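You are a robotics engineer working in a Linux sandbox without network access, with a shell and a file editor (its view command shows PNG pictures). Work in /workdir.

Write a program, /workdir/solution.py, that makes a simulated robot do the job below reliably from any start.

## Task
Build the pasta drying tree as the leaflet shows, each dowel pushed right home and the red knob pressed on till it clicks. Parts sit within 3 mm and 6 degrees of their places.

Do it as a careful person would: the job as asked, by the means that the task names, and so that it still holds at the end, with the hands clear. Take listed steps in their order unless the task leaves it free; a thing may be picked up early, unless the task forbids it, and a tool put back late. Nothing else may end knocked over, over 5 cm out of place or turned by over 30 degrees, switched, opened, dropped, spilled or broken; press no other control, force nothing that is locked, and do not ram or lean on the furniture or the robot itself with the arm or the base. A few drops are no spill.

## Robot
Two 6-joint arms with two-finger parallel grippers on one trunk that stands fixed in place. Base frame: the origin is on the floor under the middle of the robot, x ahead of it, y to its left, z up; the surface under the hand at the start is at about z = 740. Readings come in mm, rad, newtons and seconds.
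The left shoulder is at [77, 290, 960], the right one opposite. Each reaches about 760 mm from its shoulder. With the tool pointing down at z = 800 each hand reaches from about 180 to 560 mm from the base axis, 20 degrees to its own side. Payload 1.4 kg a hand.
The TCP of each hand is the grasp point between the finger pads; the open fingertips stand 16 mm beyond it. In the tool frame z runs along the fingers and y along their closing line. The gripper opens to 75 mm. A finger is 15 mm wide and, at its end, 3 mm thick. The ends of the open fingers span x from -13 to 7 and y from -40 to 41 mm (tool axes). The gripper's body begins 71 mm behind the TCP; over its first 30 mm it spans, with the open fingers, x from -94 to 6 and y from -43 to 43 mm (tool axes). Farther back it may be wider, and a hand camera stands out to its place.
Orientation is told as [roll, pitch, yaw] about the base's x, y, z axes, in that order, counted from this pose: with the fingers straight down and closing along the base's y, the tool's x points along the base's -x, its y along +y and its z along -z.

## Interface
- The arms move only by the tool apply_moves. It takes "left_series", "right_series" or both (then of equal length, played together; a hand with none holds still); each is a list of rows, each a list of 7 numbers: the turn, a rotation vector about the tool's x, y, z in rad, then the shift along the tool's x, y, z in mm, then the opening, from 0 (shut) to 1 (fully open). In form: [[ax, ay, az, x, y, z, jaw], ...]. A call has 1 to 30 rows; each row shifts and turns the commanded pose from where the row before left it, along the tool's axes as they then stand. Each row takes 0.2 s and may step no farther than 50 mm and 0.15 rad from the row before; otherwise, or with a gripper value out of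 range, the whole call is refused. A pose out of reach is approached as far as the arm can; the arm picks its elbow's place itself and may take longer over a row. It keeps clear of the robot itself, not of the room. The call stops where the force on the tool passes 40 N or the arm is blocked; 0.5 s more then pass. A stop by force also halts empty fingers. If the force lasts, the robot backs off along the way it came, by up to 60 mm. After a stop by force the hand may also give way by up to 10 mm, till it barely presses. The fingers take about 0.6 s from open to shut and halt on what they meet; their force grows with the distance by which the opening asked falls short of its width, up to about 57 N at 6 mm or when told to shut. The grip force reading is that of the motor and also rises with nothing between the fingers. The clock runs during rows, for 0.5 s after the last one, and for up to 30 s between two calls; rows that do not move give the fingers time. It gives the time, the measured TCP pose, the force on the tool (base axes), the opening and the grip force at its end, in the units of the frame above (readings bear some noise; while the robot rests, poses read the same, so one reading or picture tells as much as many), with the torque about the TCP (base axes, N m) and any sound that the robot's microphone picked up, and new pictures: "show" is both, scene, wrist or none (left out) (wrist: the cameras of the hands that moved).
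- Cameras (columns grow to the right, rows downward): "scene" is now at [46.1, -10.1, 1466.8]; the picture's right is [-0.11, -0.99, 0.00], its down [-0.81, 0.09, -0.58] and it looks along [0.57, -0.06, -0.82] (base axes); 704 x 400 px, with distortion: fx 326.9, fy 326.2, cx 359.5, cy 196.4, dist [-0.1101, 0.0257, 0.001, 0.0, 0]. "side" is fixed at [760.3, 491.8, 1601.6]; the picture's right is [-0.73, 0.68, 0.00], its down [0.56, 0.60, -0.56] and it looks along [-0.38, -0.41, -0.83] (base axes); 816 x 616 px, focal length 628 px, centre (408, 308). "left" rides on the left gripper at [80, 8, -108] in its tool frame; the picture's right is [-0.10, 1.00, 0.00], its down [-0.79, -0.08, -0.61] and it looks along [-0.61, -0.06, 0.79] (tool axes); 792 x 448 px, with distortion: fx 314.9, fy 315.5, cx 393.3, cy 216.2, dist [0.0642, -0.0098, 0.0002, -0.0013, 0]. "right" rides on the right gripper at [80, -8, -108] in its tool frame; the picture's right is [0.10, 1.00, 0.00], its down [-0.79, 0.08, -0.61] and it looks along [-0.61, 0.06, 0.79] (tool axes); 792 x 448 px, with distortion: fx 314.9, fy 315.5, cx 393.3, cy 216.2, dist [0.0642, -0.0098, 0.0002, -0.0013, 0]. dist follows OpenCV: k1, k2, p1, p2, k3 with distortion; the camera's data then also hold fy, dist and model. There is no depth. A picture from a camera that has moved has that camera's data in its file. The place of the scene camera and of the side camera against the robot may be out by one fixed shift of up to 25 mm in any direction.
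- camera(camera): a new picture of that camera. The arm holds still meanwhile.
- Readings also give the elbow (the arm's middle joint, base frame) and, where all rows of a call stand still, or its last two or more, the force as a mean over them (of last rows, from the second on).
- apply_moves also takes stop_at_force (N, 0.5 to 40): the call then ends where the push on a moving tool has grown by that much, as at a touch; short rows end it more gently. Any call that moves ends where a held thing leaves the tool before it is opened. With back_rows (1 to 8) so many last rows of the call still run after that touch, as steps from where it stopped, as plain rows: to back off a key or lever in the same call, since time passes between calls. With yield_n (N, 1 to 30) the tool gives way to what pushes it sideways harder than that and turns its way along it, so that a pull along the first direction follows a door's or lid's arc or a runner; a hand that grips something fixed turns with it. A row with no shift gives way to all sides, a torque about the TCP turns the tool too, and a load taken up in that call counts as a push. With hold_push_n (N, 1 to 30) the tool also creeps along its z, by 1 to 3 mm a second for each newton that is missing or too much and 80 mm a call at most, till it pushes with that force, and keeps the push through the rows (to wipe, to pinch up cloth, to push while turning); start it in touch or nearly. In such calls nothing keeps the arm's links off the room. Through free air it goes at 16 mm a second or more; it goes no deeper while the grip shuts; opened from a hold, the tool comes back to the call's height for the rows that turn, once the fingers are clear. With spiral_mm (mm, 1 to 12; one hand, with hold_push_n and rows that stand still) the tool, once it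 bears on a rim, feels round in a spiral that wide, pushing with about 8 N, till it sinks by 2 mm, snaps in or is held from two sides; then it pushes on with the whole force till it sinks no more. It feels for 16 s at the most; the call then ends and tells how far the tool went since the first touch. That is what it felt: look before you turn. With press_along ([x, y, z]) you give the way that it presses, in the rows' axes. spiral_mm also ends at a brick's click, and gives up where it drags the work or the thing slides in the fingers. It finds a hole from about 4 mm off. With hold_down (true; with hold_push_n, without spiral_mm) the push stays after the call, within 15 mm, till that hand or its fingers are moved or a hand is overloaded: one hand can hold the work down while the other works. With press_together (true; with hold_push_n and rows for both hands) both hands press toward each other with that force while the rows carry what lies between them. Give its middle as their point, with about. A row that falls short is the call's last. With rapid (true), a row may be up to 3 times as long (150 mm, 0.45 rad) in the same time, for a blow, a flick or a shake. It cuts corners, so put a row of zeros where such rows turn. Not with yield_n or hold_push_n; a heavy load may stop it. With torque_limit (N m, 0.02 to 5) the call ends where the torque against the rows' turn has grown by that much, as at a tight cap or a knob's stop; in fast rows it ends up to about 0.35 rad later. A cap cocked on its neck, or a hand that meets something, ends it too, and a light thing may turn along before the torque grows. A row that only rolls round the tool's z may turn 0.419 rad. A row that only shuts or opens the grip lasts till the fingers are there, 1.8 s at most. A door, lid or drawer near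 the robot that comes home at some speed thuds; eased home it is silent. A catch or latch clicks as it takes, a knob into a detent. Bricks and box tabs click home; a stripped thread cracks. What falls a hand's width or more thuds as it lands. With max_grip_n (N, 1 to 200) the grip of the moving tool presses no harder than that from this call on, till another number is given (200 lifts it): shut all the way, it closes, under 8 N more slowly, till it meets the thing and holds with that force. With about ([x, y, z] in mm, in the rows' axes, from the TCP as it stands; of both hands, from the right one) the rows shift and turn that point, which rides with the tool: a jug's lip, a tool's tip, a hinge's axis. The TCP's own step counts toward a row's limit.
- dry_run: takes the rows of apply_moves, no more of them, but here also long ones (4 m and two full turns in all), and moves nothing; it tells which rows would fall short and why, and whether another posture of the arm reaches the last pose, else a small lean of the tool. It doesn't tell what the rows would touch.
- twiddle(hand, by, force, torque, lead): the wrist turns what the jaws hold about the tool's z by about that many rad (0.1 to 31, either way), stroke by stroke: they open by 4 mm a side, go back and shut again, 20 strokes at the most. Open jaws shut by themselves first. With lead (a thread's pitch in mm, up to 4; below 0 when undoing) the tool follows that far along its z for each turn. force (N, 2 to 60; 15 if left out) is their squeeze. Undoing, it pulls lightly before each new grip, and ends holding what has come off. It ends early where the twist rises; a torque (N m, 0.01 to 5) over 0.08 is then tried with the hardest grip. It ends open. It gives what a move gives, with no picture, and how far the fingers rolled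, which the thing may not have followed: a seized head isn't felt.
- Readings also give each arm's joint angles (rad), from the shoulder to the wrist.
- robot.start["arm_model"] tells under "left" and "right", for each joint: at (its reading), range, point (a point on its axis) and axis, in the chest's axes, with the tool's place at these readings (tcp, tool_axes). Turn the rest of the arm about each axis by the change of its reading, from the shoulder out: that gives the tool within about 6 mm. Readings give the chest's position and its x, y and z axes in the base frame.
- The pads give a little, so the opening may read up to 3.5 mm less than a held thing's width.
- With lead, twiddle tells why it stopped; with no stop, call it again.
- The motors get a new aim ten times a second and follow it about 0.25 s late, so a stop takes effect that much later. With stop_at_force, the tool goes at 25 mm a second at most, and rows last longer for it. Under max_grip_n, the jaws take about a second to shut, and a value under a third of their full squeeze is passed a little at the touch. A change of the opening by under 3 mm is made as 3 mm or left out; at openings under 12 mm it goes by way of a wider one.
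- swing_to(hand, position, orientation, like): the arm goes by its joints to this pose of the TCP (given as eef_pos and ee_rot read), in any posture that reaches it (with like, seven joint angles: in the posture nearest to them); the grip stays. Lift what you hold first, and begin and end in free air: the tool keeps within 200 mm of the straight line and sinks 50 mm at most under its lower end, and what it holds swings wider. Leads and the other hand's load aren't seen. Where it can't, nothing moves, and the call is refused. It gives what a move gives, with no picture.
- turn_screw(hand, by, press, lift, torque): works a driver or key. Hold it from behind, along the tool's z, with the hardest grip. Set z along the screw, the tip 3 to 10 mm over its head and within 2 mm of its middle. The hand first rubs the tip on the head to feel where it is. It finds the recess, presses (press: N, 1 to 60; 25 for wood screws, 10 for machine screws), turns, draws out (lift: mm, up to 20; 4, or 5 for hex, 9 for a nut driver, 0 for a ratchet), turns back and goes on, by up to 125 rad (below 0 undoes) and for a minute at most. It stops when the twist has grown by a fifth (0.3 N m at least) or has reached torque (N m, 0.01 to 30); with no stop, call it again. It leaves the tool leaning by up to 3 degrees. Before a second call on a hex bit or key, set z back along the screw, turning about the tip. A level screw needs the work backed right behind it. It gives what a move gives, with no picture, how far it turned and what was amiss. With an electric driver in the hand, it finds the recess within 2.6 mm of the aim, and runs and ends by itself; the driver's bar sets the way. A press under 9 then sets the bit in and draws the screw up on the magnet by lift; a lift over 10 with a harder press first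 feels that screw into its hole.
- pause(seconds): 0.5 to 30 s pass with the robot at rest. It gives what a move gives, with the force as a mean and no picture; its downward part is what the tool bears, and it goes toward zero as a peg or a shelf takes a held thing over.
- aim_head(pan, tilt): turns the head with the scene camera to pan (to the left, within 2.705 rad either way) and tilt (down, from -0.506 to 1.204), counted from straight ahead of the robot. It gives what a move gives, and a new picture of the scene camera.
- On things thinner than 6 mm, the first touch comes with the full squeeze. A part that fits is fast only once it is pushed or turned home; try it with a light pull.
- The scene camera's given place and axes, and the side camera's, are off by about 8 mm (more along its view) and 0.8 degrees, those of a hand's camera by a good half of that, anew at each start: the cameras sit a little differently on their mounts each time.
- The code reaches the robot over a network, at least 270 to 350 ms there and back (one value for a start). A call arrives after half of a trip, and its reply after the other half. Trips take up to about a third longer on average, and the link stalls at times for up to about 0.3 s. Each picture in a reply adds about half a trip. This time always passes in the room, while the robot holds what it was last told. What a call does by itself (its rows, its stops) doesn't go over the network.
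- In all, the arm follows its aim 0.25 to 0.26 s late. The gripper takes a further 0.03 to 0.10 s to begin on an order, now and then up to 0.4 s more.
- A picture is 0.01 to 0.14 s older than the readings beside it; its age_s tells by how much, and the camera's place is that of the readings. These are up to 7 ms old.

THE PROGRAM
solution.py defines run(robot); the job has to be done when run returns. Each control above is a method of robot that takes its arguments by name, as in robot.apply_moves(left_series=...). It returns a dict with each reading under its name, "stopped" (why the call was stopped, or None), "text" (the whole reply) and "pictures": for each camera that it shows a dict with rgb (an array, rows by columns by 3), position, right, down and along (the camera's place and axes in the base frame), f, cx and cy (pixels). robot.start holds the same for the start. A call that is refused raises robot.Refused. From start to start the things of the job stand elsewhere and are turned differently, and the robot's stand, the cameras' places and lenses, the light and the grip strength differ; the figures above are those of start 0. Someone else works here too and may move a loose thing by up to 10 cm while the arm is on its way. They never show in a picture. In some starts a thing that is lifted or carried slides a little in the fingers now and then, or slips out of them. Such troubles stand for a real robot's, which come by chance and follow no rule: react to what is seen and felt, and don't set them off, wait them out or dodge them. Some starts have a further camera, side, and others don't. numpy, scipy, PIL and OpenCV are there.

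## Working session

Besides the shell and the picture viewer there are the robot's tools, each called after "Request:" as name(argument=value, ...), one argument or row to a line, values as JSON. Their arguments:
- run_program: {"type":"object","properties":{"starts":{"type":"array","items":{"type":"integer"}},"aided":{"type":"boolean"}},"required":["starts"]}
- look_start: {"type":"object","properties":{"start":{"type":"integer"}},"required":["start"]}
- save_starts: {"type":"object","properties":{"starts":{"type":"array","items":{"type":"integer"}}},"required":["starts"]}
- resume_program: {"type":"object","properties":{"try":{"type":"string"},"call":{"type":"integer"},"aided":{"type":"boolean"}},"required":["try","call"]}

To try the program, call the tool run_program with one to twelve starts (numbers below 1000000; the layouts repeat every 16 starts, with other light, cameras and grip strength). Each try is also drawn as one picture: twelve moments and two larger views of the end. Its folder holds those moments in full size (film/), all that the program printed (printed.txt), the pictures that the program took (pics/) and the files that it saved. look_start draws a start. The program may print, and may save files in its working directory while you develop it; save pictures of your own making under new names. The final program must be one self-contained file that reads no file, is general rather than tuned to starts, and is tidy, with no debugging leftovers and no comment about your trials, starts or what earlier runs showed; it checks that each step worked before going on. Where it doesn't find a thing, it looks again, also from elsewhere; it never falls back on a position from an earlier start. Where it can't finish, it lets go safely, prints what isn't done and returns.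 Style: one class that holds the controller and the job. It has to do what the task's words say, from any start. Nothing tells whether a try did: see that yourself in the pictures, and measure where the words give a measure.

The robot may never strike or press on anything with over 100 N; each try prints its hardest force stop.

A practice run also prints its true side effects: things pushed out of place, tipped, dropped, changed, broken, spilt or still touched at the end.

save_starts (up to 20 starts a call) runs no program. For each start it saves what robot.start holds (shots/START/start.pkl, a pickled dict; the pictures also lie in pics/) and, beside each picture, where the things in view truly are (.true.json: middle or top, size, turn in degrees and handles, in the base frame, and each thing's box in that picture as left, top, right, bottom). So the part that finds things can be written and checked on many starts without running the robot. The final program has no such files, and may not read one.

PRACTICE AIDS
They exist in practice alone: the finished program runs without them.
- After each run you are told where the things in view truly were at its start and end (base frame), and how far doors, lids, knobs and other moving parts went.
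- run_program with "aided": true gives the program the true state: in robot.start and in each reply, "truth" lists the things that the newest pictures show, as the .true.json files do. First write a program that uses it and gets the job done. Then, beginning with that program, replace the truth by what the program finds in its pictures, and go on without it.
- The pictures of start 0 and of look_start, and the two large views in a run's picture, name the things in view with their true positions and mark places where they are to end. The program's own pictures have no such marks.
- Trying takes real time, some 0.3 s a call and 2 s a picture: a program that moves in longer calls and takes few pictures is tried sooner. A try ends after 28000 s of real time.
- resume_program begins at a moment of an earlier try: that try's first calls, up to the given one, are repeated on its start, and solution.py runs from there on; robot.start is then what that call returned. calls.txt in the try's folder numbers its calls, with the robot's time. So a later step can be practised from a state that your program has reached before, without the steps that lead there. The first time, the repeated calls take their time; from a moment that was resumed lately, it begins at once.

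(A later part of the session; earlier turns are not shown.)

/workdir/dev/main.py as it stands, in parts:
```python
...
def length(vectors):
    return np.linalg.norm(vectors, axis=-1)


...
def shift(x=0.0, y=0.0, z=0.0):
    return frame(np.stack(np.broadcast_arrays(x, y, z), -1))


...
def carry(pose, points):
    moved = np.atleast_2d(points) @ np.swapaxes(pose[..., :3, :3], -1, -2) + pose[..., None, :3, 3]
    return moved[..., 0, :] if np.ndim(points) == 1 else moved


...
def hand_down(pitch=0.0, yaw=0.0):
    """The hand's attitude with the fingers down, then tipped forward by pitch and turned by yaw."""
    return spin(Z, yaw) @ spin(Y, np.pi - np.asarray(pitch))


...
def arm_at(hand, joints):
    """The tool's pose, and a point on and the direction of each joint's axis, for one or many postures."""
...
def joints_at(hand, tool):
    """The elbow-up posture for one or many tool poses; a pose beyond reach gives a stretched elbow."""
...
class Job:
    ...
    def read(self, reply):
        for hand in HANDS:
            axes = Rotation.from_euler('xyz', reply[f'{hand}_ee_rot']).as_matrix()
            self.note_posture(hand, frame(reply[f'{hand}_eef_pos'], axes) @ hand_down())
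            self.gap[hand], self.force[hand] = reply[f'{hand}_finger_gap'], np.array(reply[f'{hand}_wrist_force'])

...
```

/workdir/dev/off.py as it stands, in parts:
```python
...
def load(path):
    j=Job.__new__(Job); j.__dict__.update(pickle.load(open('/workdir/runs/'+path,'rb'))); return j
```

```bash
cd /workdir/dev; cat src/75_carry* src/80_join* src/85_job* src/90_run*
```

```text
    # ------------------------------------------------------------------------------------------ planning

    def ease(self, hand, holds, opening, layout, away, touch=()):
        """The cost of each of these poses for a hand that comes along its fingers, and can go by the vector away."""
        joints = self.posture(hand, np.array([holds, holds @ shift(z=-STAND_OFF), frame(away) @ holds]))
        costs, reached = np.full(holds.shape[:-2], np.inf), leeway(joints).min(0) > 0.02
        if reached.any():
            room = self.room(hand, joints[:2, reached], opening, layout, touch=touch).min(0)
            costs[reached] = np.where(room > 1, strain(joints[:, reached]).mean(0) + np.clip(10 - room, 0, None) / 10, np.inf)
        return costs

    def plan(self, name, goals, costs=0.0, away=LIFT * Z, hands=HANDS, grips=None, pose=None):
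        """The best hand and grip for taking a thing to one of the goals, or None. costs are added by goal and grip."""
        grips, twins, plans = grips or GRIPS[name], KINDS[name].twins, []
        pose = self.pose(name) if pose is None else pose
        for hand in hands:
            taking = self.ease(hand, (pose @ twins)[:, None] @ grips.poses, grips.opening, {**self.layout(), name: pose}, LIFT * Z, [name])
            if np.isfinite(taking).any():
                putting = costs + self.ease(hand, goals[:, None] @ grips.poses, grips.opening, self.layout(name), away)
                totals = grips.costs + taking.min(0) + putting.min(0)
                best = np.argmin(totals)
                plans.append(Box(hand=hand, grip=grips.poses[best], width=grips.widths[best], opening=grips.opening, cost=totals[best],
                                 twin=twins[np.argmin(taking[:, best])], goal=np.argmin(putting[:, best])))
        return min((plan for plan in plans if np.isfinite(plan.cost)), key=lambda plan: plan.cost, default=None)

    def clearance(self, balls, layout):
        """How far sets of balls keep from the things of a layout and from the table's edge."""
        gaps = [gap_to_box(balls, pose @ centre, half) for name, pose in layout.items() for centre, half in KINDS[name].boxes]
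        return np.min(gaps + [(self.inside_table(balls) - balls[..., 3]).min(-1) + 20, gap_to_box(balls, *ROBOT_PLATE)], 0)

    def free_places(self, name):
        """Poses in which a thing can rest off the building site, the handiest first."""
        x, y, turns = mesh(np.arange(230, 560, 30), np.arange(-500, 301, 30), np.arange(0, 360, 30) * DEGREE)
        stance = STANCES[name][0][0]
        poses = shift(x, y, TABLE) @ spin(Z, turns) @ shift(*-carry(stance, KINDS[name].middle)[:2]) @ stance
        balls = place_balls(poses, KINDS[name].balls)
        room = self.clearance(balls, self.layout(name))
        free = (room > 30) & ((length(balls[..., :2] - self.site) - balls[..., 3]).min(-1) > KEEP_OFF.get(name, SITE_RADIUS) + 10)
        shoulder = SHOULDER[PUSHER if name in DOWELS else HOLDER]
        costs = (np.abs(length(np.c_[x, y] - shoulder[:2]) - 330) / 60 + np.clip(80 - room, 0, None) / 20
                 + length(np.c_[x, y] - self.pose(name)[:2, 3]) / 300)
        return poses[[k for k in np.argsort(costs, kind='stable') if free[k]]]

    # ------------------------------------------------------------------------------------------ carrying

    def take_hold(self, name, plan):
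        """Closes a hand on a thing, looking at it on the way in."""
        hand, other = plan.hand, OTHER[plan.hand]
        if other not in self.taken:
            self.park(other)
        self.relabel(name, plan.twin)
        self.jaw[hand] = plan.opening
        self.travel(hand, self.posture(hand, self.pose(name) @ plan.grip @ shift(z=-STAND_OFF)))
        self.confirm([name], hand)
        self.slide(hand, self.pose(name) @ plan.grip @ shift(z=-22))
        self.confirm([name], hand)
        self.nudge(hand, self.pose(name) @ plan.grip, 1.2)
        self.taken[hand] = Box(name=name, plan=plan, origin=self.pose(name))
        self.set_jaws(hand, 0.0)
        if not self.holds(hand):
            self.let_go(hand)
            self.unchecked.add(name)
            raise RuntimeError(f'the fingers missed the {KINDS[name].label}')

    def holds(self, hand):
        width = self.taken[hand].plan.width
        return width - 5 < self.gap[hand] < width + 3

    def check_load(self, hand, *cameras):
        """Makes sure that a thing is still in the fingers, and measures how it lies in them."""
        name = self.taken[hand].name
        if not self.holds(hand):
            raise RuntimeError(f'the {KINDS[name].label} has slipped out')
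        self.loosen(name, spread(1.5, 1.5))
        self.confirm([name], *cameras)

    def pick_up(self, name, plan):
        self.take_hold(name, plan)
        self.hang(name, f'{plan.hand} hand')
        self.slide(plan.hand, shift(z=LIFT) @ self.pose(f'{plan.hand} hand'))
        self.check_load(plan.hand, plan.hand)

    def let_go(self, hand):
        """Opens the fingers and draws them back."""
        self.set_jaws(hand, self.taken.pop(hand).plan.opening)
        self.slide(hand, self.pose(f'{hand} hand') @ shift(z=-STAND_OFF), 20)
        self.trim[hand] = np.zeros(6)

    def holding(self, hand, pose):
        """The pose of a hand at which the thing that it holds has this pose."""
        return pose @ inverse(self.values[self.taken[hand].name])

    def ground(self, name, pose):
        """Tells the filter that a thing now rests on the table, as high and as level as at this pose."""
        self.uproot(name, None)
        self.loosen(name, spread(2, 2))
        upright = np.abs(pose[2, :3]) > 0.7
        self.pin(name, None, pose, np.where(upright, 0.05, 1e3), np.where(upright, 1e3, 0.03))

    def set_down(self, hand, pose):
        name = self.taken[hand].name
        self.travel(hand, self.posture(hand, self.holding(hand, shift(z=LIFT) @ pose)))
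        self.check_load(hand, hand)
        self.nudge(hand, self.holding(hand, shift(z=6) @ pose), 1.5)
        self.slide(hand, self.holding(hand, shift(z=-3) @ pose), 5)
        self.ground(name, pose)
        self.let_go(hand)
        self.confirm([name], hand)

    def put_aside(self, name, onward=lambda pose: True):
        """Moves a thing to a free place, if possible to one from which onward finds a plan."""
        self.make_sure(name)
        places = self.free_places(name)[:240]
        for first in range(0, len(places), 12):
            goals = places[first:first + 12]
            goals = goals[[bool(onward(pose=goal)) for goal in goals]]
            plan = self.plan(name, goals) if len(goals) else None
            if plan:
                break
        else:
            goals = places
            plan = self.plan(name, goals) if len(goals) else None
        if plan is None:
            return self.tow(name)
        self.pick_up(name, plan)
        self.set_down(plan.hand, goals[plan.goal])

    def tow(self, name):
        """Draws a thing that no hand can grip nearer, with the fingertips on its top."""
        pose, (centre, half), tries = self.pose(name), KINDS[name].boxes[0], []
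        axis = np.eye(3)[np.argmax(half)]
        alongs, pitches, yaws = mesh(np.linspace(-1, 1, 9) * (half.max() - 15), np.arange(20, 76, 5) * DEGREE, np.arange(-15, 16, 15) * DEGREE)
        points = carry(pose @ centre, np.outer(alongs, axis)) + np.abs(pose[2, :3]) @ half * Z
        for hand in HANDS:
            reach = points - SHOULDER[hand]
            pulls = -130 * unit(reach * (1, 1, 0))
            starts = frame(points) @ hand_down(pitches, heading(reach) + yaws) @ shift(-3, 0, -17)
            joints = self.posture(hand, np.array([shift(z=25) @ starts, starts, frame(pulls / 2) @ starts, frame(pulls) @ starts]))
            room = self.room(hand, joints, 0.0, self.layout(name), KINDS[name].balls[:0]).min(0)
            costs = np.where(room > 0, strain(joints).mean(0) + pitches + np.clip(25 - room, 0, None) / 10, np.inf)
            best = np.argmin(costs)
            tries.append((costs[best], hand, inverse(pose) @ starts[best], pulls[best]))
        cost, hand, touch, pull = min(tries, key=lambda entry: entry[0])
        if not np.isfinite(cost):
            raise RuntimeError(f'no hand reaches the {KINDS[name].label}')
        self.park(OTHER[hand])
        self.jaw[hand] = 0.0
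        self.travel(hand, self.posture(hand, shift(z=25) @ pose @ touch))
        self.confirm([name], hand)
        start = self.pose(name) @ touch
        self.nudge(hand, shift(z=5) @ start, 2.0)
        self.lost.add(name)
        way = frame(np.outer(np.r_[0, 0, np.linspace(0, 1, 18)], pull)) @ start
        postures, force = self.posture(hand, way), 4.0 * unit(pull) - 6.0 * Z
        leads = np.array([self.lead(hand, joints, pose[:3, 3], force) for joints, pose in zip(postures, way)])
        self.lean({hand: postures[0]}, start[:3, 3], {hand: -6.0 * Z})
        self.send({hand: postures + self.trim[hand] + leads})
        self.lean({hand: self.joints[hand]})
        self.slide(hand, shift(z=LIFT) @ self.pose(f'{hand} hand'))
        self.set_jaws(hand, FULL_GAP)

    def fetch(self, name, goals, **options):
        """Picks a thing up with a grip that suits one of the goals; if need be it is first laid down more handily."""
        for _ in range(5):
            self.make_sure(name)
            plan = self.plan(name, goals, **options)
            if plan:
                self.pick_up(name, plan)
                return plan
            self.put_aside(name, partial(self.plan, name, goals, **options))
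        raise RuntimeError(f'there is no grip on the {KINDS[name].label}')

    # ------------------------------------------------------------------------------------------ joining

    def miss(self, name, base, place):
        """How a part lies off a place on its base, along and about the axes of that place."""
        return twist_of(inverse(self.pose(base) @ place) @ self.pose(name))

    def is_home(self, name, base):
        miss = self.miss(name, base, self.seats[name])
        return length(miss[:3]) < 2.0 and length(miss[3:5]) < 4 * DEGREE

    def line_up(self, hand, name, base, place):
        """Steers a held part to a place on its base, by what both hands' cameras see.

        Every try has the same run-up, so that the joints' friction repeats itself and can be trimmed away.
        """
        ends = self.posture(hand, self.holding(hand, self.pose(base) @ place @ shift(z=(0, 10))))
        run_up = np.copysign(np.maximum(np.abs(ends[1] - ends[0]), 0.016), ends[1] - ends[0])
        for attempt in range(7):
            goal = self.posture(hand, self.holding(hand, self.pose(base) @ place))
            start = goal + self.trim[hand] - JOINT_FRICTION * np.sign(run_up) + run_up
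            self.send({hand: np.vstack([self.paced(hand, start[None], 15), start - np.outer((0, 0.5, 1), run_up)])})
            self.trim[hand] = self.trim[hand] + np.clip(goal - self.joints[hand], -0.03, 0.03) / (attempt + 1.2)
            self.loosen(name, spread(0.2, 0.1))
            self.confirm([name, base], *HANDS)
            if length(self.miss(name, base, place) * (1, 1, 0.3, 20, 20, 20)) < 0.75:
                break

    def feel(self, name, base):
        """Looks at a part that is being pushed, when it, its base and the arms may all have given way."""
        if base not in self.load(HOLDER):
            self.jog('foot', 0.5, 0.3)
        for hand in self.taken:
            self.loosen(f'{hand} hand', spread(1.5, 0.7))
            self.loosen(self.taken[hand].name, spread(0.5, 0.5))
        self.confirm([name, base], *HANDS)
        return self.miss(name, base, self.seats[name])[2]

    def enter(self, hand, name, join):
        """Gets the end of a held part into its joint. If it stops on the rim, it backs off and aims a little aside."""
        seat = self.seats[name]
        for aside in ((0, 0), (0, 0), (0.7, 0), (-0.7, 0), (0, 0.7), (0, -0.7)):
            self.line_up(hand, name, join.base, shift(z=join.high) @ seat @ shift(*aside, join.depth + 4))
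            axis = (self.pose(join.base) @ seat)[:3, 2]
            self.advance(hand, -9 * axis)
            if self.feel(name, join.base) < join.depth - 2.5:
                return
            self.advance(hand, 12 * axis)
        raise RuntimeError(f'the {KINDS[name].label} does not go in')

    def press(self, hand, name, join, force=0.0):
        """Pushes a part home with a growing force; a hand that holds the base pushes back. Gives the force it took."""
        rest = self.pose(join.base)
        home, left = rest @ self.seats[name], self.miss(name, join.base, self.seats[name])[2]
        holders = {other: rest for other in self.taken if other != hand}

        def push(height, force):
            poses = {hand: home @ shift(z=height), **holders}
            return self.lean({each: self.posture(each, self.holding(each, pose)) for each, pose in poses.items()},
                             home[:3, 3], {each: (-force if each == hand else force) * home[:3, 2] for each in poses})

        try:
            while left > 1.0 and force <= STRONGEST_PUSH:
                push(max(left - (3 if force else 10), -2), force)
                before, left = left, self.feel(name, join.base)
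                force += 0.0 if before - left > 5 or left <= 1.0 else 2.0 if before - left > 1.5 else 3.0
            push(-2, min(STRONGEST_PUSH, max(join.firm, force + 4)))
            left = self.feel(name, join.base)
        finally:
            push(left, 0.0)
        return force

    def mount(self, name, join, costs=0.0, hands=HANDS, force=0.0):
        """Fetches a part and puts it on; one that is on but not home is only pushed again. Gives the force it took."""
        base = join.base
        seats = self.pose(base) @ join.seats
        if self.parents.get(name) == base and name in self.things():
            plan = self.plan(name, (self.pose(base) @ self.seats[name])[None], away=np.zeros(3), hands=hands)
            if plan is None:
                raise RuntimeError(f'there is no grip on the {KINDS[name].label}')
            self.take_hold(name, Box(**{**vars(plan), 'twin': frame()}))
            self.hang(name, f'{plan.hand} hand')
        else:
            plan = self.fetch(name, seats, costs=costs, away=(join.depth + 25) * seats[0, :3, 2], hands=hands)
            self.seats[name] = join.seats[plan.goal]
            self.travel(plan.hand, self.posture(plan.hand, self.holding(plan.hand, seats[plan.goal] @ shift(z=join.depth + 25))))
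        hand, seat = plan.hand, self.seats[name]
        if OTHER[hand] not in self.taken:
            self.watch(OTHER[hand], carry(self.pose(base) @ seat, join.depth * Z), 190, 0.7, [name, base])
        self.check_load(hand, *HANDS)
        if self.miss(name, base, seat)[2] > join.depth:
            self.enter(hand, name, join)
        force = self.press(hand, name, join, force)
        self.hang(name, base)
        self.loosen(name, spread(0.7, 0.7))
        self.let_go(hand)
        self.confirm([name, base], *HANDS)
        if not self.is_home(name, base):
            raise RuntimeError(f'the {KINDS[name].label} is not home')
        self.pin(name, base, seat, (0.3, 0.3, 0.6), (0.6, 0.6, 1.5))
        return force

    # ------------------------------------------------------------------------------------------ the dowels

    def turn_tree(self, hole):
        """Turns the tree, stroke by stroke, till a hole faces the pushing hand, and takes hold of the post behind it."""
        for _ in range(8):
            now = self.pose('drilled')
            turn = wrapped(PUSH_HEADING - heading((now @ MOUTHS[hole])[:3, 2]))
            faces, back = abs(turn) < 9 * DEGREE, self.site - now[:2, 3]
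            stroke = 0.0 if faces else np.clip(1.05 * turn, -52 * DEGREE, 52 * DEGREE)
            goal = shift(*back * min(1.0, 8 / max(length(back), 1e-3))) @ now @ spin(Z, stroke)
            if HOLDER not in self.taken:
                plan = self.plan('drilled', goal[None], away=np.zeros(3), hands=[HOLDER], grips=steadying_grips([hole] if faces else range(8)))
                if plan is None:
                    raise RuntimeError('there is no grip on the tree')
                self.take_hold('drilled', plan)
                self.uproot('drilled', f'{HOLDER} hand')
                self.check_load(HOLDER, HOLDER)
                if faces:
                    return
            self.slide(HOLDER, self.holding(HOLDER, goal))
            self.lean({HOLDER: self.joints[HOLDER]})
            for name in ('plain', 'foot'):
                self.loosen(name, spread(0.2, (0.3, 0.3, 1.5)))
            self.release_tree()
        raise RuntimeError('the tree does not turn')

    def release_tree(self):
        now = self.pose('foot')
        self.ground('foot', shift(*now[:2, 3], TABLE) @ spin(Z, heading(now[:3, 0])))
        self.let_go(HOLDER)
        self.confirm(['drilled'], HOLDER)

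    def pushing_costs(self, seats, grips):
        """For each seat and grip: how far the pusher's joints give, and how much the two arms' aims would clash."""
        joints = self.posture(PUSHER, seats[:, None] @ grips.poses)
        costs, reached = np.full(joints.shape[:-1], np.inf), leeway(joints) > 0
        joints, point, force = joints[reached], seats[0, :3, 3], STRONGEST_PUSH * seats[0, :3, 2]
        leads = {PUSHER: self.lead(PUSHER, joints, point, -force), HOLDER: self.lead(HOLDER, self.joints[HOLDER], point, force)}
        gaps = [gap_to_balls(hand_balls(arm_at(PUSHER, joints + share * leads[PUSHER]).tool, grips.opening * (share == 0)),
                             hand_balls(arm_at(HOLDER, self.joints[HOLDER] + share * leads[HOLDER]).tool, self.gap[HOLDER]))
                for share in np.linspace(0, 1, 9)]
        costs[reached] = (6 * np.abs(leads[PUSHER]).max(-1) + np.clip(-5 - np.min(gaps, 0), 0, None) / 6 + np.clip(25 - gaps[0], 0, None) / 6
                          + 10 * np.clip(-0.1 - leeway(joints + leads[PUSHER]), 0, None))
        return costs

    def add_dowel(self, hole):
        if self.lost.intersection(['foot', *DOWELS]):
            self.survey()
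        spare = [name for name in DOWELS if name in self.things() and self.parents[name] is None]
        if self.filled.get(hole) not in self.things() or self.filled[hole] in spare:
            if not spare:
                raise RuntimeError('no dowel is to be seen')
            self.filled[hole] = min(spare, key=lambda name: length(carry(self.pose(name), DOWEL.middle) - SHOULDER[PUSHER]))
            self.make_sure(self.filled[hole])
        self.turn_tree(hole)
        join = DOWEL_JOINS[hole]
        costs = self.pushing_costs(self.pose('drilled') @ join.seats, GRIPS[DOWELS[0]])
        self.dowel_force = self.mount(self.filled[hole], join, costs, [PUSHER], max(3.0, self.dowel_force - 8))
        if hole == len(DOWELS) - 1:
            self.release_tree()

    # ------------------------------------------------------------------------------------------ the steps

    def choose_site(self):
        """Picks where the tree is to stand: handy for both arms, clear of the fixed things, with few parts in the way."""
        self.make_sure('foot')
        sites = np.column_stack(mesh(np.arange(360, 451, 10), np.arange(-140, 11, 10))).astype(float)
        middles = np.array([[[*site, TABLE, 0]] for site in sites])
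        layout = self.layout()
        fixed = {name: pose for name, pose in layout.items() if name in ('rack', 'leaflet', *DOWELS)}
        costs = length((sites - BEST_SITE) / (30, 45)) ** 2 + np.clip(SITE_RADIUS - self.clearance(middles, fixed), 0, None) / 3
        for name, distance in KEEP_OFF.items():
            costs += 0.4 * (length(sites - layout[name][:2, 3]) < distance)
        self.site = sites[np.argmin(costs)]

    def lay_foot(self):
        """Clears the site and lays the foot bar on it."""
        for name in ('cross', *POSTS, 'knob'):
            if name not in self.things():
                self.make_sure(name)
        self.choose_site()
        for name, distance in KEEP_OFF.items():
            onward = partial(self.plan, name, shift(*self.site, TABLE + HEIGHTS[name]) @ SPINS, hands=[HOLDER] if name == 'knob' else HANDS)
            if length(self.pose(name)[:2, 3] - self.site) < distance or not onward():
                self.put_aside(name, onward)
        turns = np.arange(0, 360, 10) * DEGREE
        goals = shift(*self.site, TABLE) @ spin(Z, turns)
        if self.clearance(place_balls(goals, FOOT.balls), self.layout('foot')).max() < 20:
            self.put_aside('cross')
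        room = self.clearance(place_balls(goals, FOOT.balls), self.layout('foot'))
        costs = np.where(room > 15, np.clip(50 - room, 0, None) / 25 + 0.5 * np.cos(turns - PUSH_HEADING) ** 2, np.inf)
        plan = self.fetch('foot', goals, costs=costs[:, None])
        self.set_down(plan.hand, goals[plan.goal])

    def add_part(self, name):
        self.make_sure('foot')
        costs = 0.0
        if name == 'drilled':
            holes = self.pose('plain') @ JOINS[name].seats @ MOUTHS[0]
            costs = 0.3 * np.abs(wrapped(heading(holes[:, :3, 2]) - PUSH_HEADING))[:, None]
        self.mount(name, JOINS[name], costs)

    def steps(self):
        steps = [('finding the parts', self.get_ready), ('the foot bar', self.lay_foot)]
        steps += [(f'the {KINDS[name].label}', partial(self.add_part, name)) for name in ('cross', *POSTS)]
        steps += [(f'dowel {hole + 1}', partial(self.add_dowel, hole)) for hole in range(8)]
        return steps + [('the knob', partial(self.add_part, 'knob'))]

    def run(self):
        steps = self.steps()
        for number, (label, step) in enumerate(steps):
            if not self.attempt(label, step):
                print('Not done: ' + ', '.join(label for label, _ in steps[number:]) + '.')
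                break
        for hand in HANDS:
            self.park(hand)

    def attempt(self, label, step):
        step()
        return True

def run(robot):
    Job(robot).run()
```

```bash
cd /workdir/dev; cat debug.py script_run.py last.sh fk.sh; cat fake.py; cat mont.py
```

```text
import pickle, time, traceback
np.set_printoptions(precision=2, suppress=True, linewidth=200)
TRUE = {'pegged foot bar': 'foot', 'cross bar': 'cross', 'plain post': 'plain', 'drilled post': 'drilled', 'top knob': 'knob'}


class Spy:
    def __init__(s, robot, job):
        s.robot, s.job, s.start, s.calls, s.Refused, s.pics = robot, job, robot.start, 0, robot.Refused, []
        s.truth, s.clock = robot.start.get('truth'), 0

    def __getattr__(s, name):
        def call(**k):
            r = getattr(s.robot, name)(**k)
            s.calls += 1
            s.clock = r.get('clock', s.clock)
            if r.get('truth'):
                s.truth = r['truth']
            for cam, p in r.get('pictures', {}).items():
                s.pics.append((s.calls, cam))
                if KEEP or cam == 'scene':
                    pickle.dump(dict(picture=p, truth=r.get('truth'), state=s.job.state()), open(f'pic_{s.job.base + s.calls:04d}_{cam}.pkl', 'wb'))
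            if r.get('stopped') or any(w in r.get('text', '').lower() for w in ('sound', 'click', 'thud', 'heard', 'short')):
                s.job.note('TEXT', [l for l in r['text'].split('\n') if not l.startswith(('left_', 'right_', 'chest', 'head', 'clock', 'left joints', 'right joints'))])
            return r
        return call


class Debug(Job):
    def __init__(s, robot, path=None):
        s.file, s.base = open('notes.txt', 'w'), 0
        if path:
            s.robot = Spy(robot, s); s.restore('/workdir/runs/' + path)
        else:
            super().__init__(Spy(robot, s))

    def state(s):
        return {k: v for k, v in s.__dict__.items() if k not in ('robot', 'file')}

    def checkpoint(s, tag):
        if not hasattr(s, 'aim'): return
        state = s.state(); state['base'] = s.base + s.robot.calls
        pickle.dump(state, open(f'state_{state["base"]:04d}.pkl', 'wb'))
        s.note('CHECKPOINT', tag)

    def restore(s, path):
        s.__dict__.update(pickle.load(open(path, 'rb')))

    def note(s, *a):
        print(f'[{s.base + s.robot.calls} {s.robot.clock:.0f}s]', *a, file=s.file, flush=True)

    def fit(s, sights):
        super().fit(sights)
        s.last = [Box(camera=x.view.camera, name=x.name, share=x.hits.mean() if len(x.picks) else 0, n=len(x.picks)) for x in sights]
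        for view in {id(x.view): x.view for x in sights}.values():
            im = cv2.resize(np.clip(view.image, 0, 255).astype(np.uint8), None, fx=2, fy=2, interpolation=cv2.INTER_CUBIC)
            for x in sights:
                if x.view is view and len(x.picks):
                    for p, hit in zip(x.line.pixels, x.hits):
                        cv2.circle(im, tuple(int(v) for v in np.round(((p + 0.5) * 2 - 0.5) * 16)), 12, (0, 255, 0) if hit else (255, 0, 255), -1, cv2.LINE_AA, 4)
            if view.camera != 'scene':
                im = im[::-1, ::-1]
            n = s.base + s.robot.calls
            k = s.__dict__.setdefault('fits', {}); k[n, view.camera] = k.get((n, view.camera), 0) + 1
            cv2.imwrite(f'fit_{n:04d}_{view.camera}{k[n, view.camera]}.jpg', im[..., ::-1], [1, 85])

    def support(s, name, sights):
        v = s.sup[name] = super().support(name, sights)
        return v

    def see(s, views, names=None):
        t = time.time(); s.last = []; s.sup = {}
        seen = super().see(views, names)
        s.note('see', ''.join(v.camera[0] for v in views), ' '.join(f'{n.replace("dowel ", "d")}={100*v:.0f}' for n, v in sorted(s.sup.items())),
               'MISSED' * (not all(seen.values())), *[n for n in seen if not seen[n]])
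        return seen

    def miss(s, name, base, place):
        m = super().miss(name, base, place)
        if name in DOWELS:
            R = (s.pose(base) @ place)[:3, :3]; U = np.c_[Z, np.cross(R[:, 2], Z), R[:, 2]].T @ R
        else:
            U = np.eye(3)
        text = f'miss {name} {(U @ m[:3]).round(1)} {np.degrees(U @ m[3:]).round(1)}'
        if text != s.__dict__.get('said'):
            s.note(text); s.said = text
        return m

    def attempt(s, label, step):
        s.note('STEP', label); s.checkpoint(label); t = time.time()
        try:
            ok = super().attempt(label, step)
        except Exception:
            s.note(traceback.format_exc()); print(traceback.format_exc()[-500:]); raise SystemExit
        s.note('DONE', label, ok, f'{time.time() - t:.0f}s real')
        return ok

    def take_hold(s, name, plan):
        g = plan.grip
        d = f'p{np.degrees(np.arcsin(-g[2,2])):.0f}@{g[2,3]:.0f}' if name in DOWELS else f'p{np.degrees(np.arccos(-g[2,2])):.0f} {g[:3,3].round()}'
        s.note('GRIP', name, plan.hand, d, f'cost {plan.cost:.1f}')
        super().take_hold(name, plan)
        s.note('gap', s.gap[plan.hand])

    def lean(s, postures, point=np.zeros(3), forces=None):
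        r = super().lean(postures, point, forces)
        if forces:
            s.note('lean', ' '.join(f'{h} {length(f):.0f} felt {s.force[h] @ unit(f + 1e-9):.0f} err {np.abs(s.aim[h] - s.joints[h]).max():.2f}' for h, f in forces.items()))
        return r

    def feel(s, name, base):
        z = super().feel(name, base)
        s.note('true', s.depth(name, base))
        return z

    def depth(s, name, base):
        T = s.robot.truth or []
        post = [t for t in T if t['name'] == 'drilled post']
        if name in DOWELS and post:
            mine = carry(s.pose(name), DOWEL.middle)
            d = min((t for t in T if t['name'] == 'dowel'), key=lambda t: length(t['centre'] - mine), default=None)
            return d and f"r {length((np.array(d['centre']) - post[0]['centre'])[:2]):.1f} tilt {d['tilt']} post {post[0]['centre']} {post[0]['tilt']}"
        return s.true(name, base)

    def true(s, name, base='foot'):
        T = {TRUE.get(t['name']): t for t in s.robot.truth or []}
        if name in T and base in T:
            return f"{np.array(T[name]['centre']) - T[base]['centre']} z{T[name]['foot_top_z']} yaw{T[name]['yaw'] - T[base]['yaw']} tilt{T[name]['tilt']}"

    def errors(s):
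        out = []
        for t in s.robot.truth or []:
            name = TRUE.get(t['name'])
            if name in s.things():
                P = s.pose(name); c = carry(P, np.array([0, 0, t['size'][2] / 2]))
                out.append(f"{name} {c - t['centre']} {wrapped(np.degrees(heading(P[:3, 0])) - t['yaw'], 360 if name == 'drilled' else 180):.1f} tilt{t['tilt']}")
        s.note('errors', ' | '.join(out))


exec(open('/workdir/dev/script.py').read())
KEEP = False
RESUME = None
def run(robot):
    j = Debug(robot, RESUME and RESUME[0])
    if RESUME:
        steps = j.steps(); j.steps = lambda: steps[[l for l, _ in steps].index(RESUME[1]):]
        j.state = lambda: {k: v for k, v in j.__dict__.items() if k not in ('robot', 'file', 'steps', 'state')}
    try:
        j.run()
    except SystemExit:
        pass
#!/bin/bash
# last.sh [from-call] [grep -v pattern]: notes of the newest run
cd /workdir/runs; d=$(ls -d [0-9]* | tail -1); echo $d
awk -v f=${1:-0} '{n=substr($1,2)+0; if (substr($1,1,1)!="[" || n>=f) print}' $d/notes.txt | grep -Ev "${2:-^$}" | sed -E 's/ d[0-9]=([4-9][0-9]|100)//g' | cut -c1-220
#!/bin/bash
export OMP_NUM_THREADS=1 OPENBLAS_NUM_THREADS=1
echo "$@" | tr ' ' '\n' | xargs -P2 -n1 timeout 280 python3 fake.py | grep -v '^Not done' | sort -n
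"""planning-only simulation with perfect knowledge"""
import sys,time,traceback
from off import *
from lay import truth
TRUE = {'pegged foot bar': 'foot', 'cross bar': 'cross', 'plain post': 'plain', 'drilled post': 'drilled', 'top knob': 'knob','dowel rest':'rack'}
class Fake(Job):
    def __init__(s,n,seed=None):
        start=pickle.load(open(f'/workdir/shots/{n}/start.pkl','rb'))
        super().__init__(Box(start=start)); s.n=n; s.log=[]; s.rng=np.random.default_rng(seed or 0); s.seed=seed
        k=0; T=truth(n)
        for t in T:
            name=TRUE.get(t['name']); P=shift(*t['centre'][:2],TABLE)@spin(Z,t['yaw']*DEGREE)
            if t['name']=='dowel': name=DOWELS[k]; k+=1; P=P@shift(-95,0,21)@LAID
            if name: s.put(name,None,P,spread(1,1)); s.lost.discard(name)
        x0=min(t['centre'][0] for t in T)-60; s.table=ConvexHull([(x0,-600),(x0,600),(x0+700,600),(x0+700,-600)]).equations
        R=s.pose('rack'); s.put('leaflet',None,shift(R[0,3]+215,R[1,3]-30,TABLE),spread(1,1)); s.lost.discard('leaflet')
        if seed:
            for h in HANDS: s.values[h+' arm']=s.rng.normal(0,1.5*DEGREE,6)
    def scene_view(s,start):
        v=view_of('scene',start['pictures']['scene']); s.values['neck']=v.given; return v
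    def get_ready(s):
        for h in HANDS: s.park(h)
    def send(s,ways,**o):
        for h,w in ways.items():
            s.aim[h]=w[-1]; s.joints[h]=w[-1]-s.trim[h]
            s.gap[h]=s.jaw[h] if h not in s.taken or s.jaw[h]>0 else s.taken[h].plan.width-1
        return {'text':''}
    def nudge(s,h,p,t=0): s.slide(h,p)
    def confirm(s,*a): pass
    def loosen(s,*a): pass
    def pin(s,*a): pass
    def is_home(s,*a): return True
    def ground(s,name,pose): s.uproot(name,None); s.values[name]=pose
    def survey(s): pass
    def inspect(s,name): s.unchecked.discard(name)
    def watch(s,*a,**k):
        ok=super().watch(*a,**k)
        if not ok: s.log.append('NOWATCH')
        return ok
    def enter(s,hand,name,join): s.slide(hand,s.holding(hand,s.pose(join.base)@s.seats[name]@shift(z=join.depth-4)))
    def press(s,hand,name,join,force=0):
        s.slide(hand,s.holding(hand,s.pose(join.base)@s.seats[name])); s.joints[hand]=s.posture(hand,s.holding(hand,s.pose(join.base)@s.seats[name])); return 10
    def take_hold(s,name,plan):
        g=plan.grip; 
        if name in DOWELS: d=f'p{np.degrees(np.arcsin(-g[2,2])):.0f}@{g[2,3]:.0f}'
        else: d=f'p{np.degrees(np.arccos(-g[2,2])):.0f}'
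        s.log.append(f'{name.replace("dowel ","d")}:{plan.hand[0]}{d}c{plan.cost:.1f}' if not (name=='drilled' and s.parents[name]) else f'T{d}')
        super().take_hold(name,plan)
    def tow(s,name):
        P=s.pose(name); s.log.append('TOW '+name); super().tow(name); s.lost.discard(name)
        s.values[name]=shift(-60,0,0)@P@spin(Z,-0.6)
    def attempt(s,label,step):
        try: step(); return True
        except RuntimeError as e:
            s.log.append(f'FAIL {label}: {e}'); s.tb=traceback.format_exc(); return False
if __name__=='__main__':
    for n in map(int,sys.argv[1:]):
        t=time.time(); j=Fake(n%16,n//16); 
        try: j.run()
        except Exception: j.log.append(traceback.format_exc()[-100:].replace('\n',' '))
        print(n,j.site,f'{time.time()-t:.0f}s',' '.join(j.log),flush=True)
import sys,glob
from PIL import Image,ImageDraw
# usage: mont.py out cols scale rot files...
out,cols,sc,rot=sys.argv[1],int(sys.argv[2]),float(sys.argv[3]),int(sys.argv[4])
fs=sys.argv[5:]
ims=[Image.open(f).convert('RGB').rotate(rot) for f in fs]
ims=[i.resize((int(i.width*sc),int(i.height*sc)),Image.LANCZOS) for i in ims]
w=max(i.width for i in ims);h=max(i.height for i in ims)
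W=Image.new('RGB',(w*cols,h*((len(ims)+cols-1)//cols)))
for k,(i,f) in enumerate(zip(ims,fs)):
    ImageDraw.Draw(i).text((3,3),f.split('/')[-1],fill=(255,255,0))
    W.paste(i,(w*(k%cols),h*(k//cols)))
W.save(out)
```

```bash
cd /workdir/dev; cat script.py | head -60; cat dry.py; cat dry2.py; cat off.py; ls ../runs | tail -5
```

```text
KEEP = False
def run(robot):
    j = Job(robot); f = open('notes.txt', 'w')
    def guess(r, h):
        arm = arm_at(h, j.joints[h]); tcp = arm.tool[:3, 3]
        return -(np.cross(arm.axes, tcp - arm.points) @ np.array(r[h + '_wrist_force']) + 1000 * arm.axes @ np.array(r[h + '_moment'])) / JOINT_STIFFNESS
    def show(tag, r):
        print(tag, r['clock'], r['stopped'], [l for l in r['text'].split('\n') if not l.startswith(('left_', 'right_', 'chest', 'head', 'clock', 'left joints', 'right joints'))], file=f)
        for h in HANDS:
            print('   ', h, ((j.aim[h] - j.joints[h]) * 1000).round(), (guess(r, h) * 1000).round(), arm_at(h, j.joints[h]).tool[:3, 3].round(), arm_at(h, j.aim[h]).tool[:3, 3].round(), file=f, flush=True)
    def go(poses, n=12):
        ways = {h: np.linspace(j.aim[h], joints_at(h, p), n + 1)[1:] for h, p in poses.items()}
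        rows = {}
        for h, way in ways.items():
            tools = arm_at(h, np.vstack([j.aim[h], way, way[-1]])).tool
            rows[h + '_series'] = [[*s[3:], *s[:3], 0.0] for s in (twist_of(t).tolist() for t in inverse(tools[:-1]) @ tools[1:])]; j.aim[h] = way[-1]
        r = robot.apply_moves(**rows); j.read(r); return r
    def sync(r):
        for h in HANDS: j.aim[h] = j.joints[h] + guess(r, h)
    P = lambda x, y, z, p=0.3, w=0: shift(x, y, z) @ hand_down(p, w)
    show('a', go({'left': P(400, 150, 980), 'right': P(400, -150, 980)}))
    show('b', go({'left': P(500, 200, 1000, 0.8), 'right': P(300, -200, 1000, 0.1)}))
    show('c', go({'left': P(400, 150, 980), 'right': P(400, -150, 980)}))
    r = go({'left': P(400, 0, 980), 'right': P(400, 0, 980)}); show('guard', r); sync(r)
    show('back', go({'left': P(400, 150, 980), 'right': P(400, -150, 980)}))
    r = go({'right': P(480, -120, 860)}); show('low', r)
    r = go({'right': P(400, -80, 790)}); show('low', r)
    r = go({'right': P(400, -80, 730)}); show('table', r)
    r = go({'right': P(400, -80, 660), 'left': P(450, 150, 900)}, 20); show('stop', r); sync(r)
    show('up', go({'left': P(400, 150, 980), 'right': P(400, -150, 980)}))
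from off import *
import re
D=pickle.load(open('/workdir/runs/024_start7/dry.pkl','rb'))
def parts(hand,q,gap):
    arm=arm_at(hand,q); return place_balls(arm.tool,finger_balls(gap)),place_balls(arm.tool,HAND_BALLS[:-2]),place_balls(arm.tool,HAND_BALLS[-2:]),link_balls(arm)
res=[]
for d in D:
    m=[int(x) for x in re.findall(r'row (\d+): the arm would meet',d['text'])]
    other=re.findall(r'row (\d+): (?!the arm would meet)([^;]*)',d['text'])
    k=min(m)-2 if m else None
    L,R=parts('left',d['Q']['left'],8),parts('right',d['Q']['right'],38)
    g=np.array([[[gap_to_balls(L[a][i],R[b][i]) for b in range(3)] for a in range(3)] for i in range(21)])
    G=g.reshape(21,-1).min(1)
    res.append((k,G,d['par'],other))
res.sort(key=lambda r:-(99 if r[0] is None else r[0]))
for k,G,p,o in res:
    print(tuple(int(v) for v in p),'F',None if k is None else 2*k, 'gap before/at',(G[:k].min().round() if k else '',G[k].round()) if k is not None else G.min().round(),[(2*int(a)-4,b[:12]) for a,b in o])
from off import *
import re
from scipy.optimize import minimize
D=pickle.load(open('/workdir/runs/024_start7/dry.pkl','rb'))
free=[];hit=[]
for d in D:
    m=[int(x) for x in re.findall(r'row (\d+): the arm would meet',d['text'])]
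    k=min(m)-2 if m else 21
    Q=np.stack([d['Q']['left'],d['Q']['right']],1)
    free+=list(Q[:k]); 
    if k<21: hit.append(Q[k])
P=lambda x,y,z: shift(x,y,z)@hand_down(0.3,0)
for _ in range(5):
    free.append(np.array([joints_at('left',P(410,90,984)),joints_at('right',P(410,-90,984))])); hit.append(np.array([joints_at('left',P(411,82,984)),joints_at('right',P(410,-82,984))]))
free,hit=np.array(free),np.array(hit)
def T(Q): return arm_at('left',Q[:,0]),arm_at('right',Q[:,1])
F,H=T(free),T(hit)
def gap(p,A):
    b=np.array(p).reshape(-1,4)
    L=place_balls(A[0].tool,b); R=place_balls(A[1].tool,b)
    return (length(L[:,:,None,:3]-R[:,None,:,:3])-L[:,:,None,3]-R[:,None,:,3]).min((1,2))
def loss(p): 
    return np.sum(np.clip(1-gap(p,F),0,None)**1.3)*0.5+np.sum(np.clip(1+gap(p,H),0,None)**1.3)
rng=np.random.default_rng(0)
for n in (1,2,3):
    best=None
    for t in range(6):
        full=lambda v: np.c_[v.reshape(-1,3)[:,0],np.zeros(n),v.reshape(-1,3)[:,1:]]
        v0=np.c_[rng.normal(-35,25,n),rng.uniform(-220,-40,n),rng.uniform(30,70,n)].ravel()
        r=minimize(lambda v:loss(full(v)),v0,method='Powell',options=dict(maxfev=2500))
        if best is None or r.fun<best.fun: best=r
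    p=full(best.x); print(n,round(best.fun),p.round().tolist(),np.sort(gap(p,F))[:6].round(),np.sort(gap(p,H))[-12:].round())
from main import *
import pickle
np.set_printoptions(precision=2,suppress=True,linewidth=200)
def load(path):
    j=Job.__new__(Job); j.__dict__.update(pickle.load(open('/workdir/runs/'+path,'rb'))); return j
022_start7
023_start7
024_start7
025_start1
026_start1
```

```bash
cd /workdir/dev; cat > dry3.py <<'E'
from off import *
import re
D=pickle.load(open('/workdir/runs/024_start7/dry.pkl','rb'))
free=[];hit=[]
for d in D:
    m=[int(x) for x in re.findall(r'row (\d+): the arm would meet',d['text'])]
    k=min(m)-2 if m else 21
    Q=np.stack([d['Q']['left'],d['Q']['right']],1)
    free+=list(Q[:k]); 
    if k<21: hit.append(Q[k])
P=lambda x,y,z: shift(x,y,z)@hand_down(0.3,0)
free.append(np.array([joints_at('left',P(410,90,984)),joints_at('right',P(410,-90,984))])); hit.append(np.array([joints_at('left',P(411,82,984)),joints_at('right',P(410,-82,984))]))
free,hit=np.array(free),np.array(hit); print(len(free),len(hit))
def segs(h,Q):
    a=arm_at(h,Q); t=a.tool
    pts={'sh':a.points[:,1],'el':a.points[:,2],'w4':a.points[:,3],'w5':a.points[:,4],'fl':carry(t,np.array([-44,0,-120.])),'body':carry(t,np.array([-44,0,-71.])),'tcp':t[:,:3,3],'cam':carry(t,np.array([80,0,-108.]))}
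    S={'fore':('el','w4'),'wr':('w4','w5'),'w5tcp':('w5','tcp'),'w5body':('w5','body'),'w4tcp':('w4','tcp'),'w5':('w5','w5'),'cam':('cam','cam'),'tcp':('tcp','tcp')}
    s=np.linspace(0,1,25)[:,None,None]
    return {k:(pts[a]*(1-s)+pts[b]*s).swapaxes(0,1) for k,(a,b) in S.items()}
def dist(Q):
    L,R=segs('left',Q[:,0]),segs('right',Q[:,1])
    return {(a,b):length(L[a][:,:,None]-R[b][:,None]).min((1,2)) for a in L for b in R}
F,H=dist(free),dist(hit)
for k in F:
    print(k,round(F[k].min()),int((H[k]<F[k].min()+3).sum()),np.sort(H[k])[[0,len(hit)//2,-1]].round(), H[k][-1].round(), F[k][-1].round())
print(D[5]['text'][:600])
E
python3 dry3.py
```

```text
1869 81
('fore', 'fore') 122 0 [164. 231. 304.] 184.0 200.0
('fore', 'wr') 84 0 [136. 198. 300.] 182.0 198.0
('fore', 'w5tcp') 39 0 [ 53. 172. 244.] 189.0 204.0
('fore', 'w5body') 41 0 [ 96. 165. 244.] 189.0 204.0
('fore', 'w4tcp') 41 0 [ 53. 174. 245.] 184.0 200.0
('fore', 'w5') 84 0 [136. 198. 303.] 189.0 204.0
('fore', 'cam') 128 0 [143. 258. 346.] 254.0 265.0
('fore', 'tcp') 55 1 [ 53. 200. 300.] 300.0 310.0
('wr', 'fore') 70 0 [151. 219. 313.] 182.0 198.0
('wr', 'wr') 46 0 [112. 172. 246.] 164.0 180.0
('wr', 'w5tcp') 18 0 [ 37. 117. 180.] 164.0 180.0
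('wr', 'w5body') 25 0 [ 71. 113. 179.] 164.0 180.0
('wr', 'w4tcp') 19 0 [ 37. 118. 182.] 171.0 187.0
('wr', 'w5') 46 0 [112. 172. 246.] 164.0 180.0
('wr', 'cam') 106 0 [132. 214. 276.] 214.0 226.0
('wr', 'tcp') 42 2 [ 37. 138. 238.] 238.0 249.0
('w5tcp', 'fore') 37 0 [ 99. 190. 251.] 189.0 204.0
('w5tcp', 'wr') 3 0 [ 47. 127. 214.] 164.0 180.0
('w5tcp', 'w5tcp') 1 7 [  2.  26. 164.] 164.0 180.0
('w5tcp', 'w5body') 1 0 [ 11.  55. 164.] 164.0 180.0
('w5tcp', 'w4tcp') 1 5 [  3.  30. 164.] 164.0 180.0
('w5tcp', 'w5') 3 0 [ 47. 127. 214.] 164.0 180.0
('w5tcp', 'cam') 34 0 [ 61. 119. 205.] 195.0 208.0
('w5tcp', 'tcp') 3 0 [  9.  54. 164.] 164.0 180.0
('w5body', 'fore') 22 0 [101. 177. 260.] 189.0 204.0
('w5body', 'wr') 1 0 [ 77. 113. 206.] 164.0 180.0
('w5body', 'w5tcp') 2 2 [  4.  51. 164.] 164.0 180.0
('w5body', 'w5body') 10 1 [  8.  55. 164.] 164.0 180.0
('w5body', 'w4tcp') 2 1 [  4.  50. 170.] 170.0 185.0
('w5body', 'w5') 14 0 [ 77. 113. 206.] 164.0 180.0
('w5body', 'cam') 67 0 [ 82. 146. 206.] 206.0 219.0
('w5body', 'tcp') 2 1 [  4.  90. 184.] 184.0 198.0
('w4tcp', 'fore') 31 0 [ 99. 182. 250.] 184.0 200.0
('w4tcp', 'wr') 5 0 [ 47. 120. 202.] 171.0 187.0
('w4tcp', 'w5tcp') 1 3 [  2.  28. 164.] 164.0 180.0
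('w4tcp', 'w5body') 3 1 [  5.  47. 169.] 169.0 185.0
('w4tcp', 'w4tcp') 1 3 [  1.  26. 164.] 164.0 180.0
('w4tcp', 'w5') 9 0 [ 47. 120. 202.] 171.0 187.0
('w4tcp', 'cam') 34 0 [ 61. 117. 202.] 196.0 209.0
('w4tcp', 'tcp') 6 1 [  7.  57. 164.] 164.0 180.0
('w5', 'fore') 70 0 [151. 223. 323.] 189.0 204.0
('w5', 'wr') 46 0 [112. 173. 257.] 164.0 180.0
('w5', 'w5tcp') 18 0 [ 37. 117. 180.] 164.0 180.0
('w5', 'w5body') 25 0 [ 71. 114. 179.] 164.0 180.0
('w5', 'w4tcp') 19 0 [ 37. 118. 182.] 171.0 187.0
('w5', 'w5') 46 0 [112. 173. 257.] 164.0 180.0
('w5', 'cam') 106 0 [132. 214. 276.] 214.0 226.0
('w5', 'tcp') 42 2 [ 37. 138. 238.] 238.0 249.0
('cam', 'fore') 144 0 [208. 290. 352.] 254.0 265.0
('cam', 'wr') 74 0 [166. 227. 295.] 213.0 226.0
('cam', 'w5tcp') 14 0 [ 32.  96. 199.] 194.0 208.0
('cam', 'w5body') 47 0 [ 83. 154. 236.] 205.0 219.0
('cam', 'w4tcp') 14 0 [ 32.  96. 200.] 195.0 209.0
('cam', 'w5') 74 0 [166. 227. 295.] 213.0 226.0
('cam', 'cam') 72 0 [114. 195. 239.] 164.0 180.0
('cam', 'tcp') 16 0 [ 32.  96. 212.] 212.0 225.0
('tcp', 'fore') 65 0 [100. 213. 300.] 300.0 310.0
('tcp', 'wr') 27 0 [ 47. 150. 238.] 238.0 249.0
('tcp', 'w5tcp') 3 0 [ 11.  58. 185.] 164.0 180.0
('tcp', 'w5body') 3 0 [ 16.  89. 187.] 184.0 198.0
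('tcp', 'w4tcp') 4 0 [ 19.  59. 181.] 164.0 180.0
('tcp', 'w5') 27 0 [ 47. 150. 238.] 238.0 249.0
('tcp', 'cam') 34 0 [ 61. 129. 216.] 213.0 225.0
('tcp', 'tcp') 8 0 [ 22.  92. 194.] 164.0 180.0
left hand would fall short: row 13, 14 (row 13: the arm would meet the other arm; short by 8.0 mm and 0.035 rad; no clear posture reaches the last pose from here; it does with the tool turned by [-0.175, 0.035, 0.175] rad about the base axes)
right hand would fall short: row 14 (row 14: the arm would meet the other arm; short by 7.0 mm and 0.035 rad; another posture of the arm reaches the last pose)
```

```bash
cd /workdir/dev; python3 - <<'E'
import re
s=open('dry3.py').read()
s=s.replace("    Q=np.stack","    o=[int(x) for x in re.findall(r'row (\\d+): (?!the arm would meet)',d['text'])]\n    if o and min(o)-2<=k: k=max(0,min(o)-2); free+=list(np.stack([d['Q']['left'],d['Q']['right']],1)[:k]); continue\n    Q=np.stack")
s=s.replace("for k in F:","for k in [k for k in F if (H[k]<F[k].min()+3).sum()>3]:")
s+="\nfor d in D[:40:3]: print(d['par'],d['text'][:300].replace('\\n',' | '))\n"
open('dry3.py','w').write(s)
E
python3 dry3.py
```

```text
1868 81
('w5tcp', 'w5tcp') 1 7 [  2.  26. 164.] 164.0 180.0
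('w5tcp', 'w4tcp') 1 5 [  3.  30. 164.] 164.0 180.0
left hand would fall short: row 13, 14 (row 13: the arm would meet the other arm; short by 8.0 mm and 0.035 rad; no clear posture reaches the last pose from here; it does with the tool turned by [-0.175, 0.035, 0.175] rad about the base axes)
right hand would fall short: row 14 (row 14: the arm would meet the other arm; short by 7.0 mm and 0.035 rad; another posture of the arm reaches the last pose)
(7, np.int64(95), np.int64(-45), np.int64(44), np.int64(-15), np.int64(115), np.int64(20), np.int64(-30)) left hand would fall short: row 9, 10, 11 (row 9: the arm would meet the other arm; short by 9.0 mm and 0.035 rad; no clear posture reaches the last pose from here) | right hand would fall short: row 10, 11 (row 10: the arm would meet the other arm; short by 10.0 mm and 0.035 rad; another posture of t
(3, np.int64(105), np.int64(-45), np.int64(36), np.int64(15), np.int64(175), np.int64(50), np.int64(-30)) left hand would fall short: row 22 (row 22: the arm would meet the other arm; short by 6.0 mm and 0.017 rad; another posture of the arm reaches the last pose)
(0, np.int64(95), np.int64(0), np.int64(44), np.int64(0), np.int64(175), np.int64(50), np.int64(15)) every row is in reach
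(3, np.int64(85), np.int64(0), np.int64(68), np.int64(-15), np.int64(175), np.int64(40), np.int64(-15)) every row is in reach
(0, np.int64(75), np.int64(-45), np.int64(68), np.int64(0), np.int64(175), np.int64(30), np.int64(-30)) left hand would fall short: row 18, 19 (row 18: the arm would meet the other arm; short by 11.0 mm and 0.052 rad; another posture of the arm reaches the last pose) | right hand would fall short: row 17, 18 (row 17: the arm would meet the other arm; short by 4.0 mm and 0.017 rad; another posture of the
(3, np.int64(85), np.int64(0), np.int64(36), np.int64(15), np.int64(115), np.int64(40), np.int64(0)) left hand would fall short: row 12, 13 (row 12: the arm would meet the other arm; short by 11.0 mm and 0.035 rad; no clear posture reaches the last pose from here) | right hand would fall short: row 11, 12 (row 11: the arm would meet the other arm; short by 8.0 mm and 0.035 rad; another posture of the
(7, np.int64(95), np.int64(-45), np.int64(68), np.int64(0), np.int64(175), np.int64(20), np.int64(-15)) every row is in reach
(7, np.int64(95), np.int64(-90), np.int64(36), np.int64(-32), np.int64(175), np.int64(20), np.int64(0)) left hand would fall short: row 9, 10, 11 (row 9: the arm would meet the other arm; short by 6.0 mm and 0.035 rad; no clear posture reaches the last pose from here) | right hand would fall short: row 10, 11 (row 10: the arm would meet the other arm; short by 10.0 mm and 0.035 rad; another posture of t
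(7, np.int64(85), np.int64(-90), np.int64(44), np.int64(-32), np.int64(175), np.int64(20), np.int64(-30)) left hand would fall short: row 10, 11, 12 (row 10: the arm would meet the other arm; short by 11.0 mm and 0.052 rad; no clear posture reaches the last pose from here) | right hand would fall short: row 11, 12 (row 11: the arm would meet the other arm; short by 12.0 mm and 0.035 rad; another posture o
(3, np.int64(105), np.int64(0), np.int64(60), np.int64(15), np.int64(175), np.int64(40), np.int64(-15)) right hand would fall short: row 22 (row 22: joint 5 at its end (1 is at the shoulder); short by 6.0 mm and 0.052 rad; no clear posture reaches the last pose from here; it does with the tool turned by [0.017, 0.017, -0.262] rad about the base axes)
(0, np.int64(75), np.int64(-90), np.int64(60), np.int64(32), np.int64(115), np.int64(50), np.int64(0)) left hand would fall short: row 11, 12 (row 11: the arm would meet the other arm; short by 9.0 mm and 0.035 rad; another posture of the arm reaches the last pose) | right hand would fall short: row 11 (row 11: the arm would meet the other arm; short by 11.0 mm and 0.052 rad; no clear posture reaches t
(3, np.int64(105), np.int64(-90), np.int64(52), np.int64(32), np.int64(135), np.int64(40), np.int64(15)) every row is in reach
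(0, np.int64(95), np.int64(0), np.int64(36), np.int64(15), np.int64(135), np.int64(50), np.int64(15)) every row is in reach
(3, np.int64(75), np.int64(-45), np.int64(60), np.int64(15), np.int64(175), np.int64(40), np.int64(0)) every row is in reach
```

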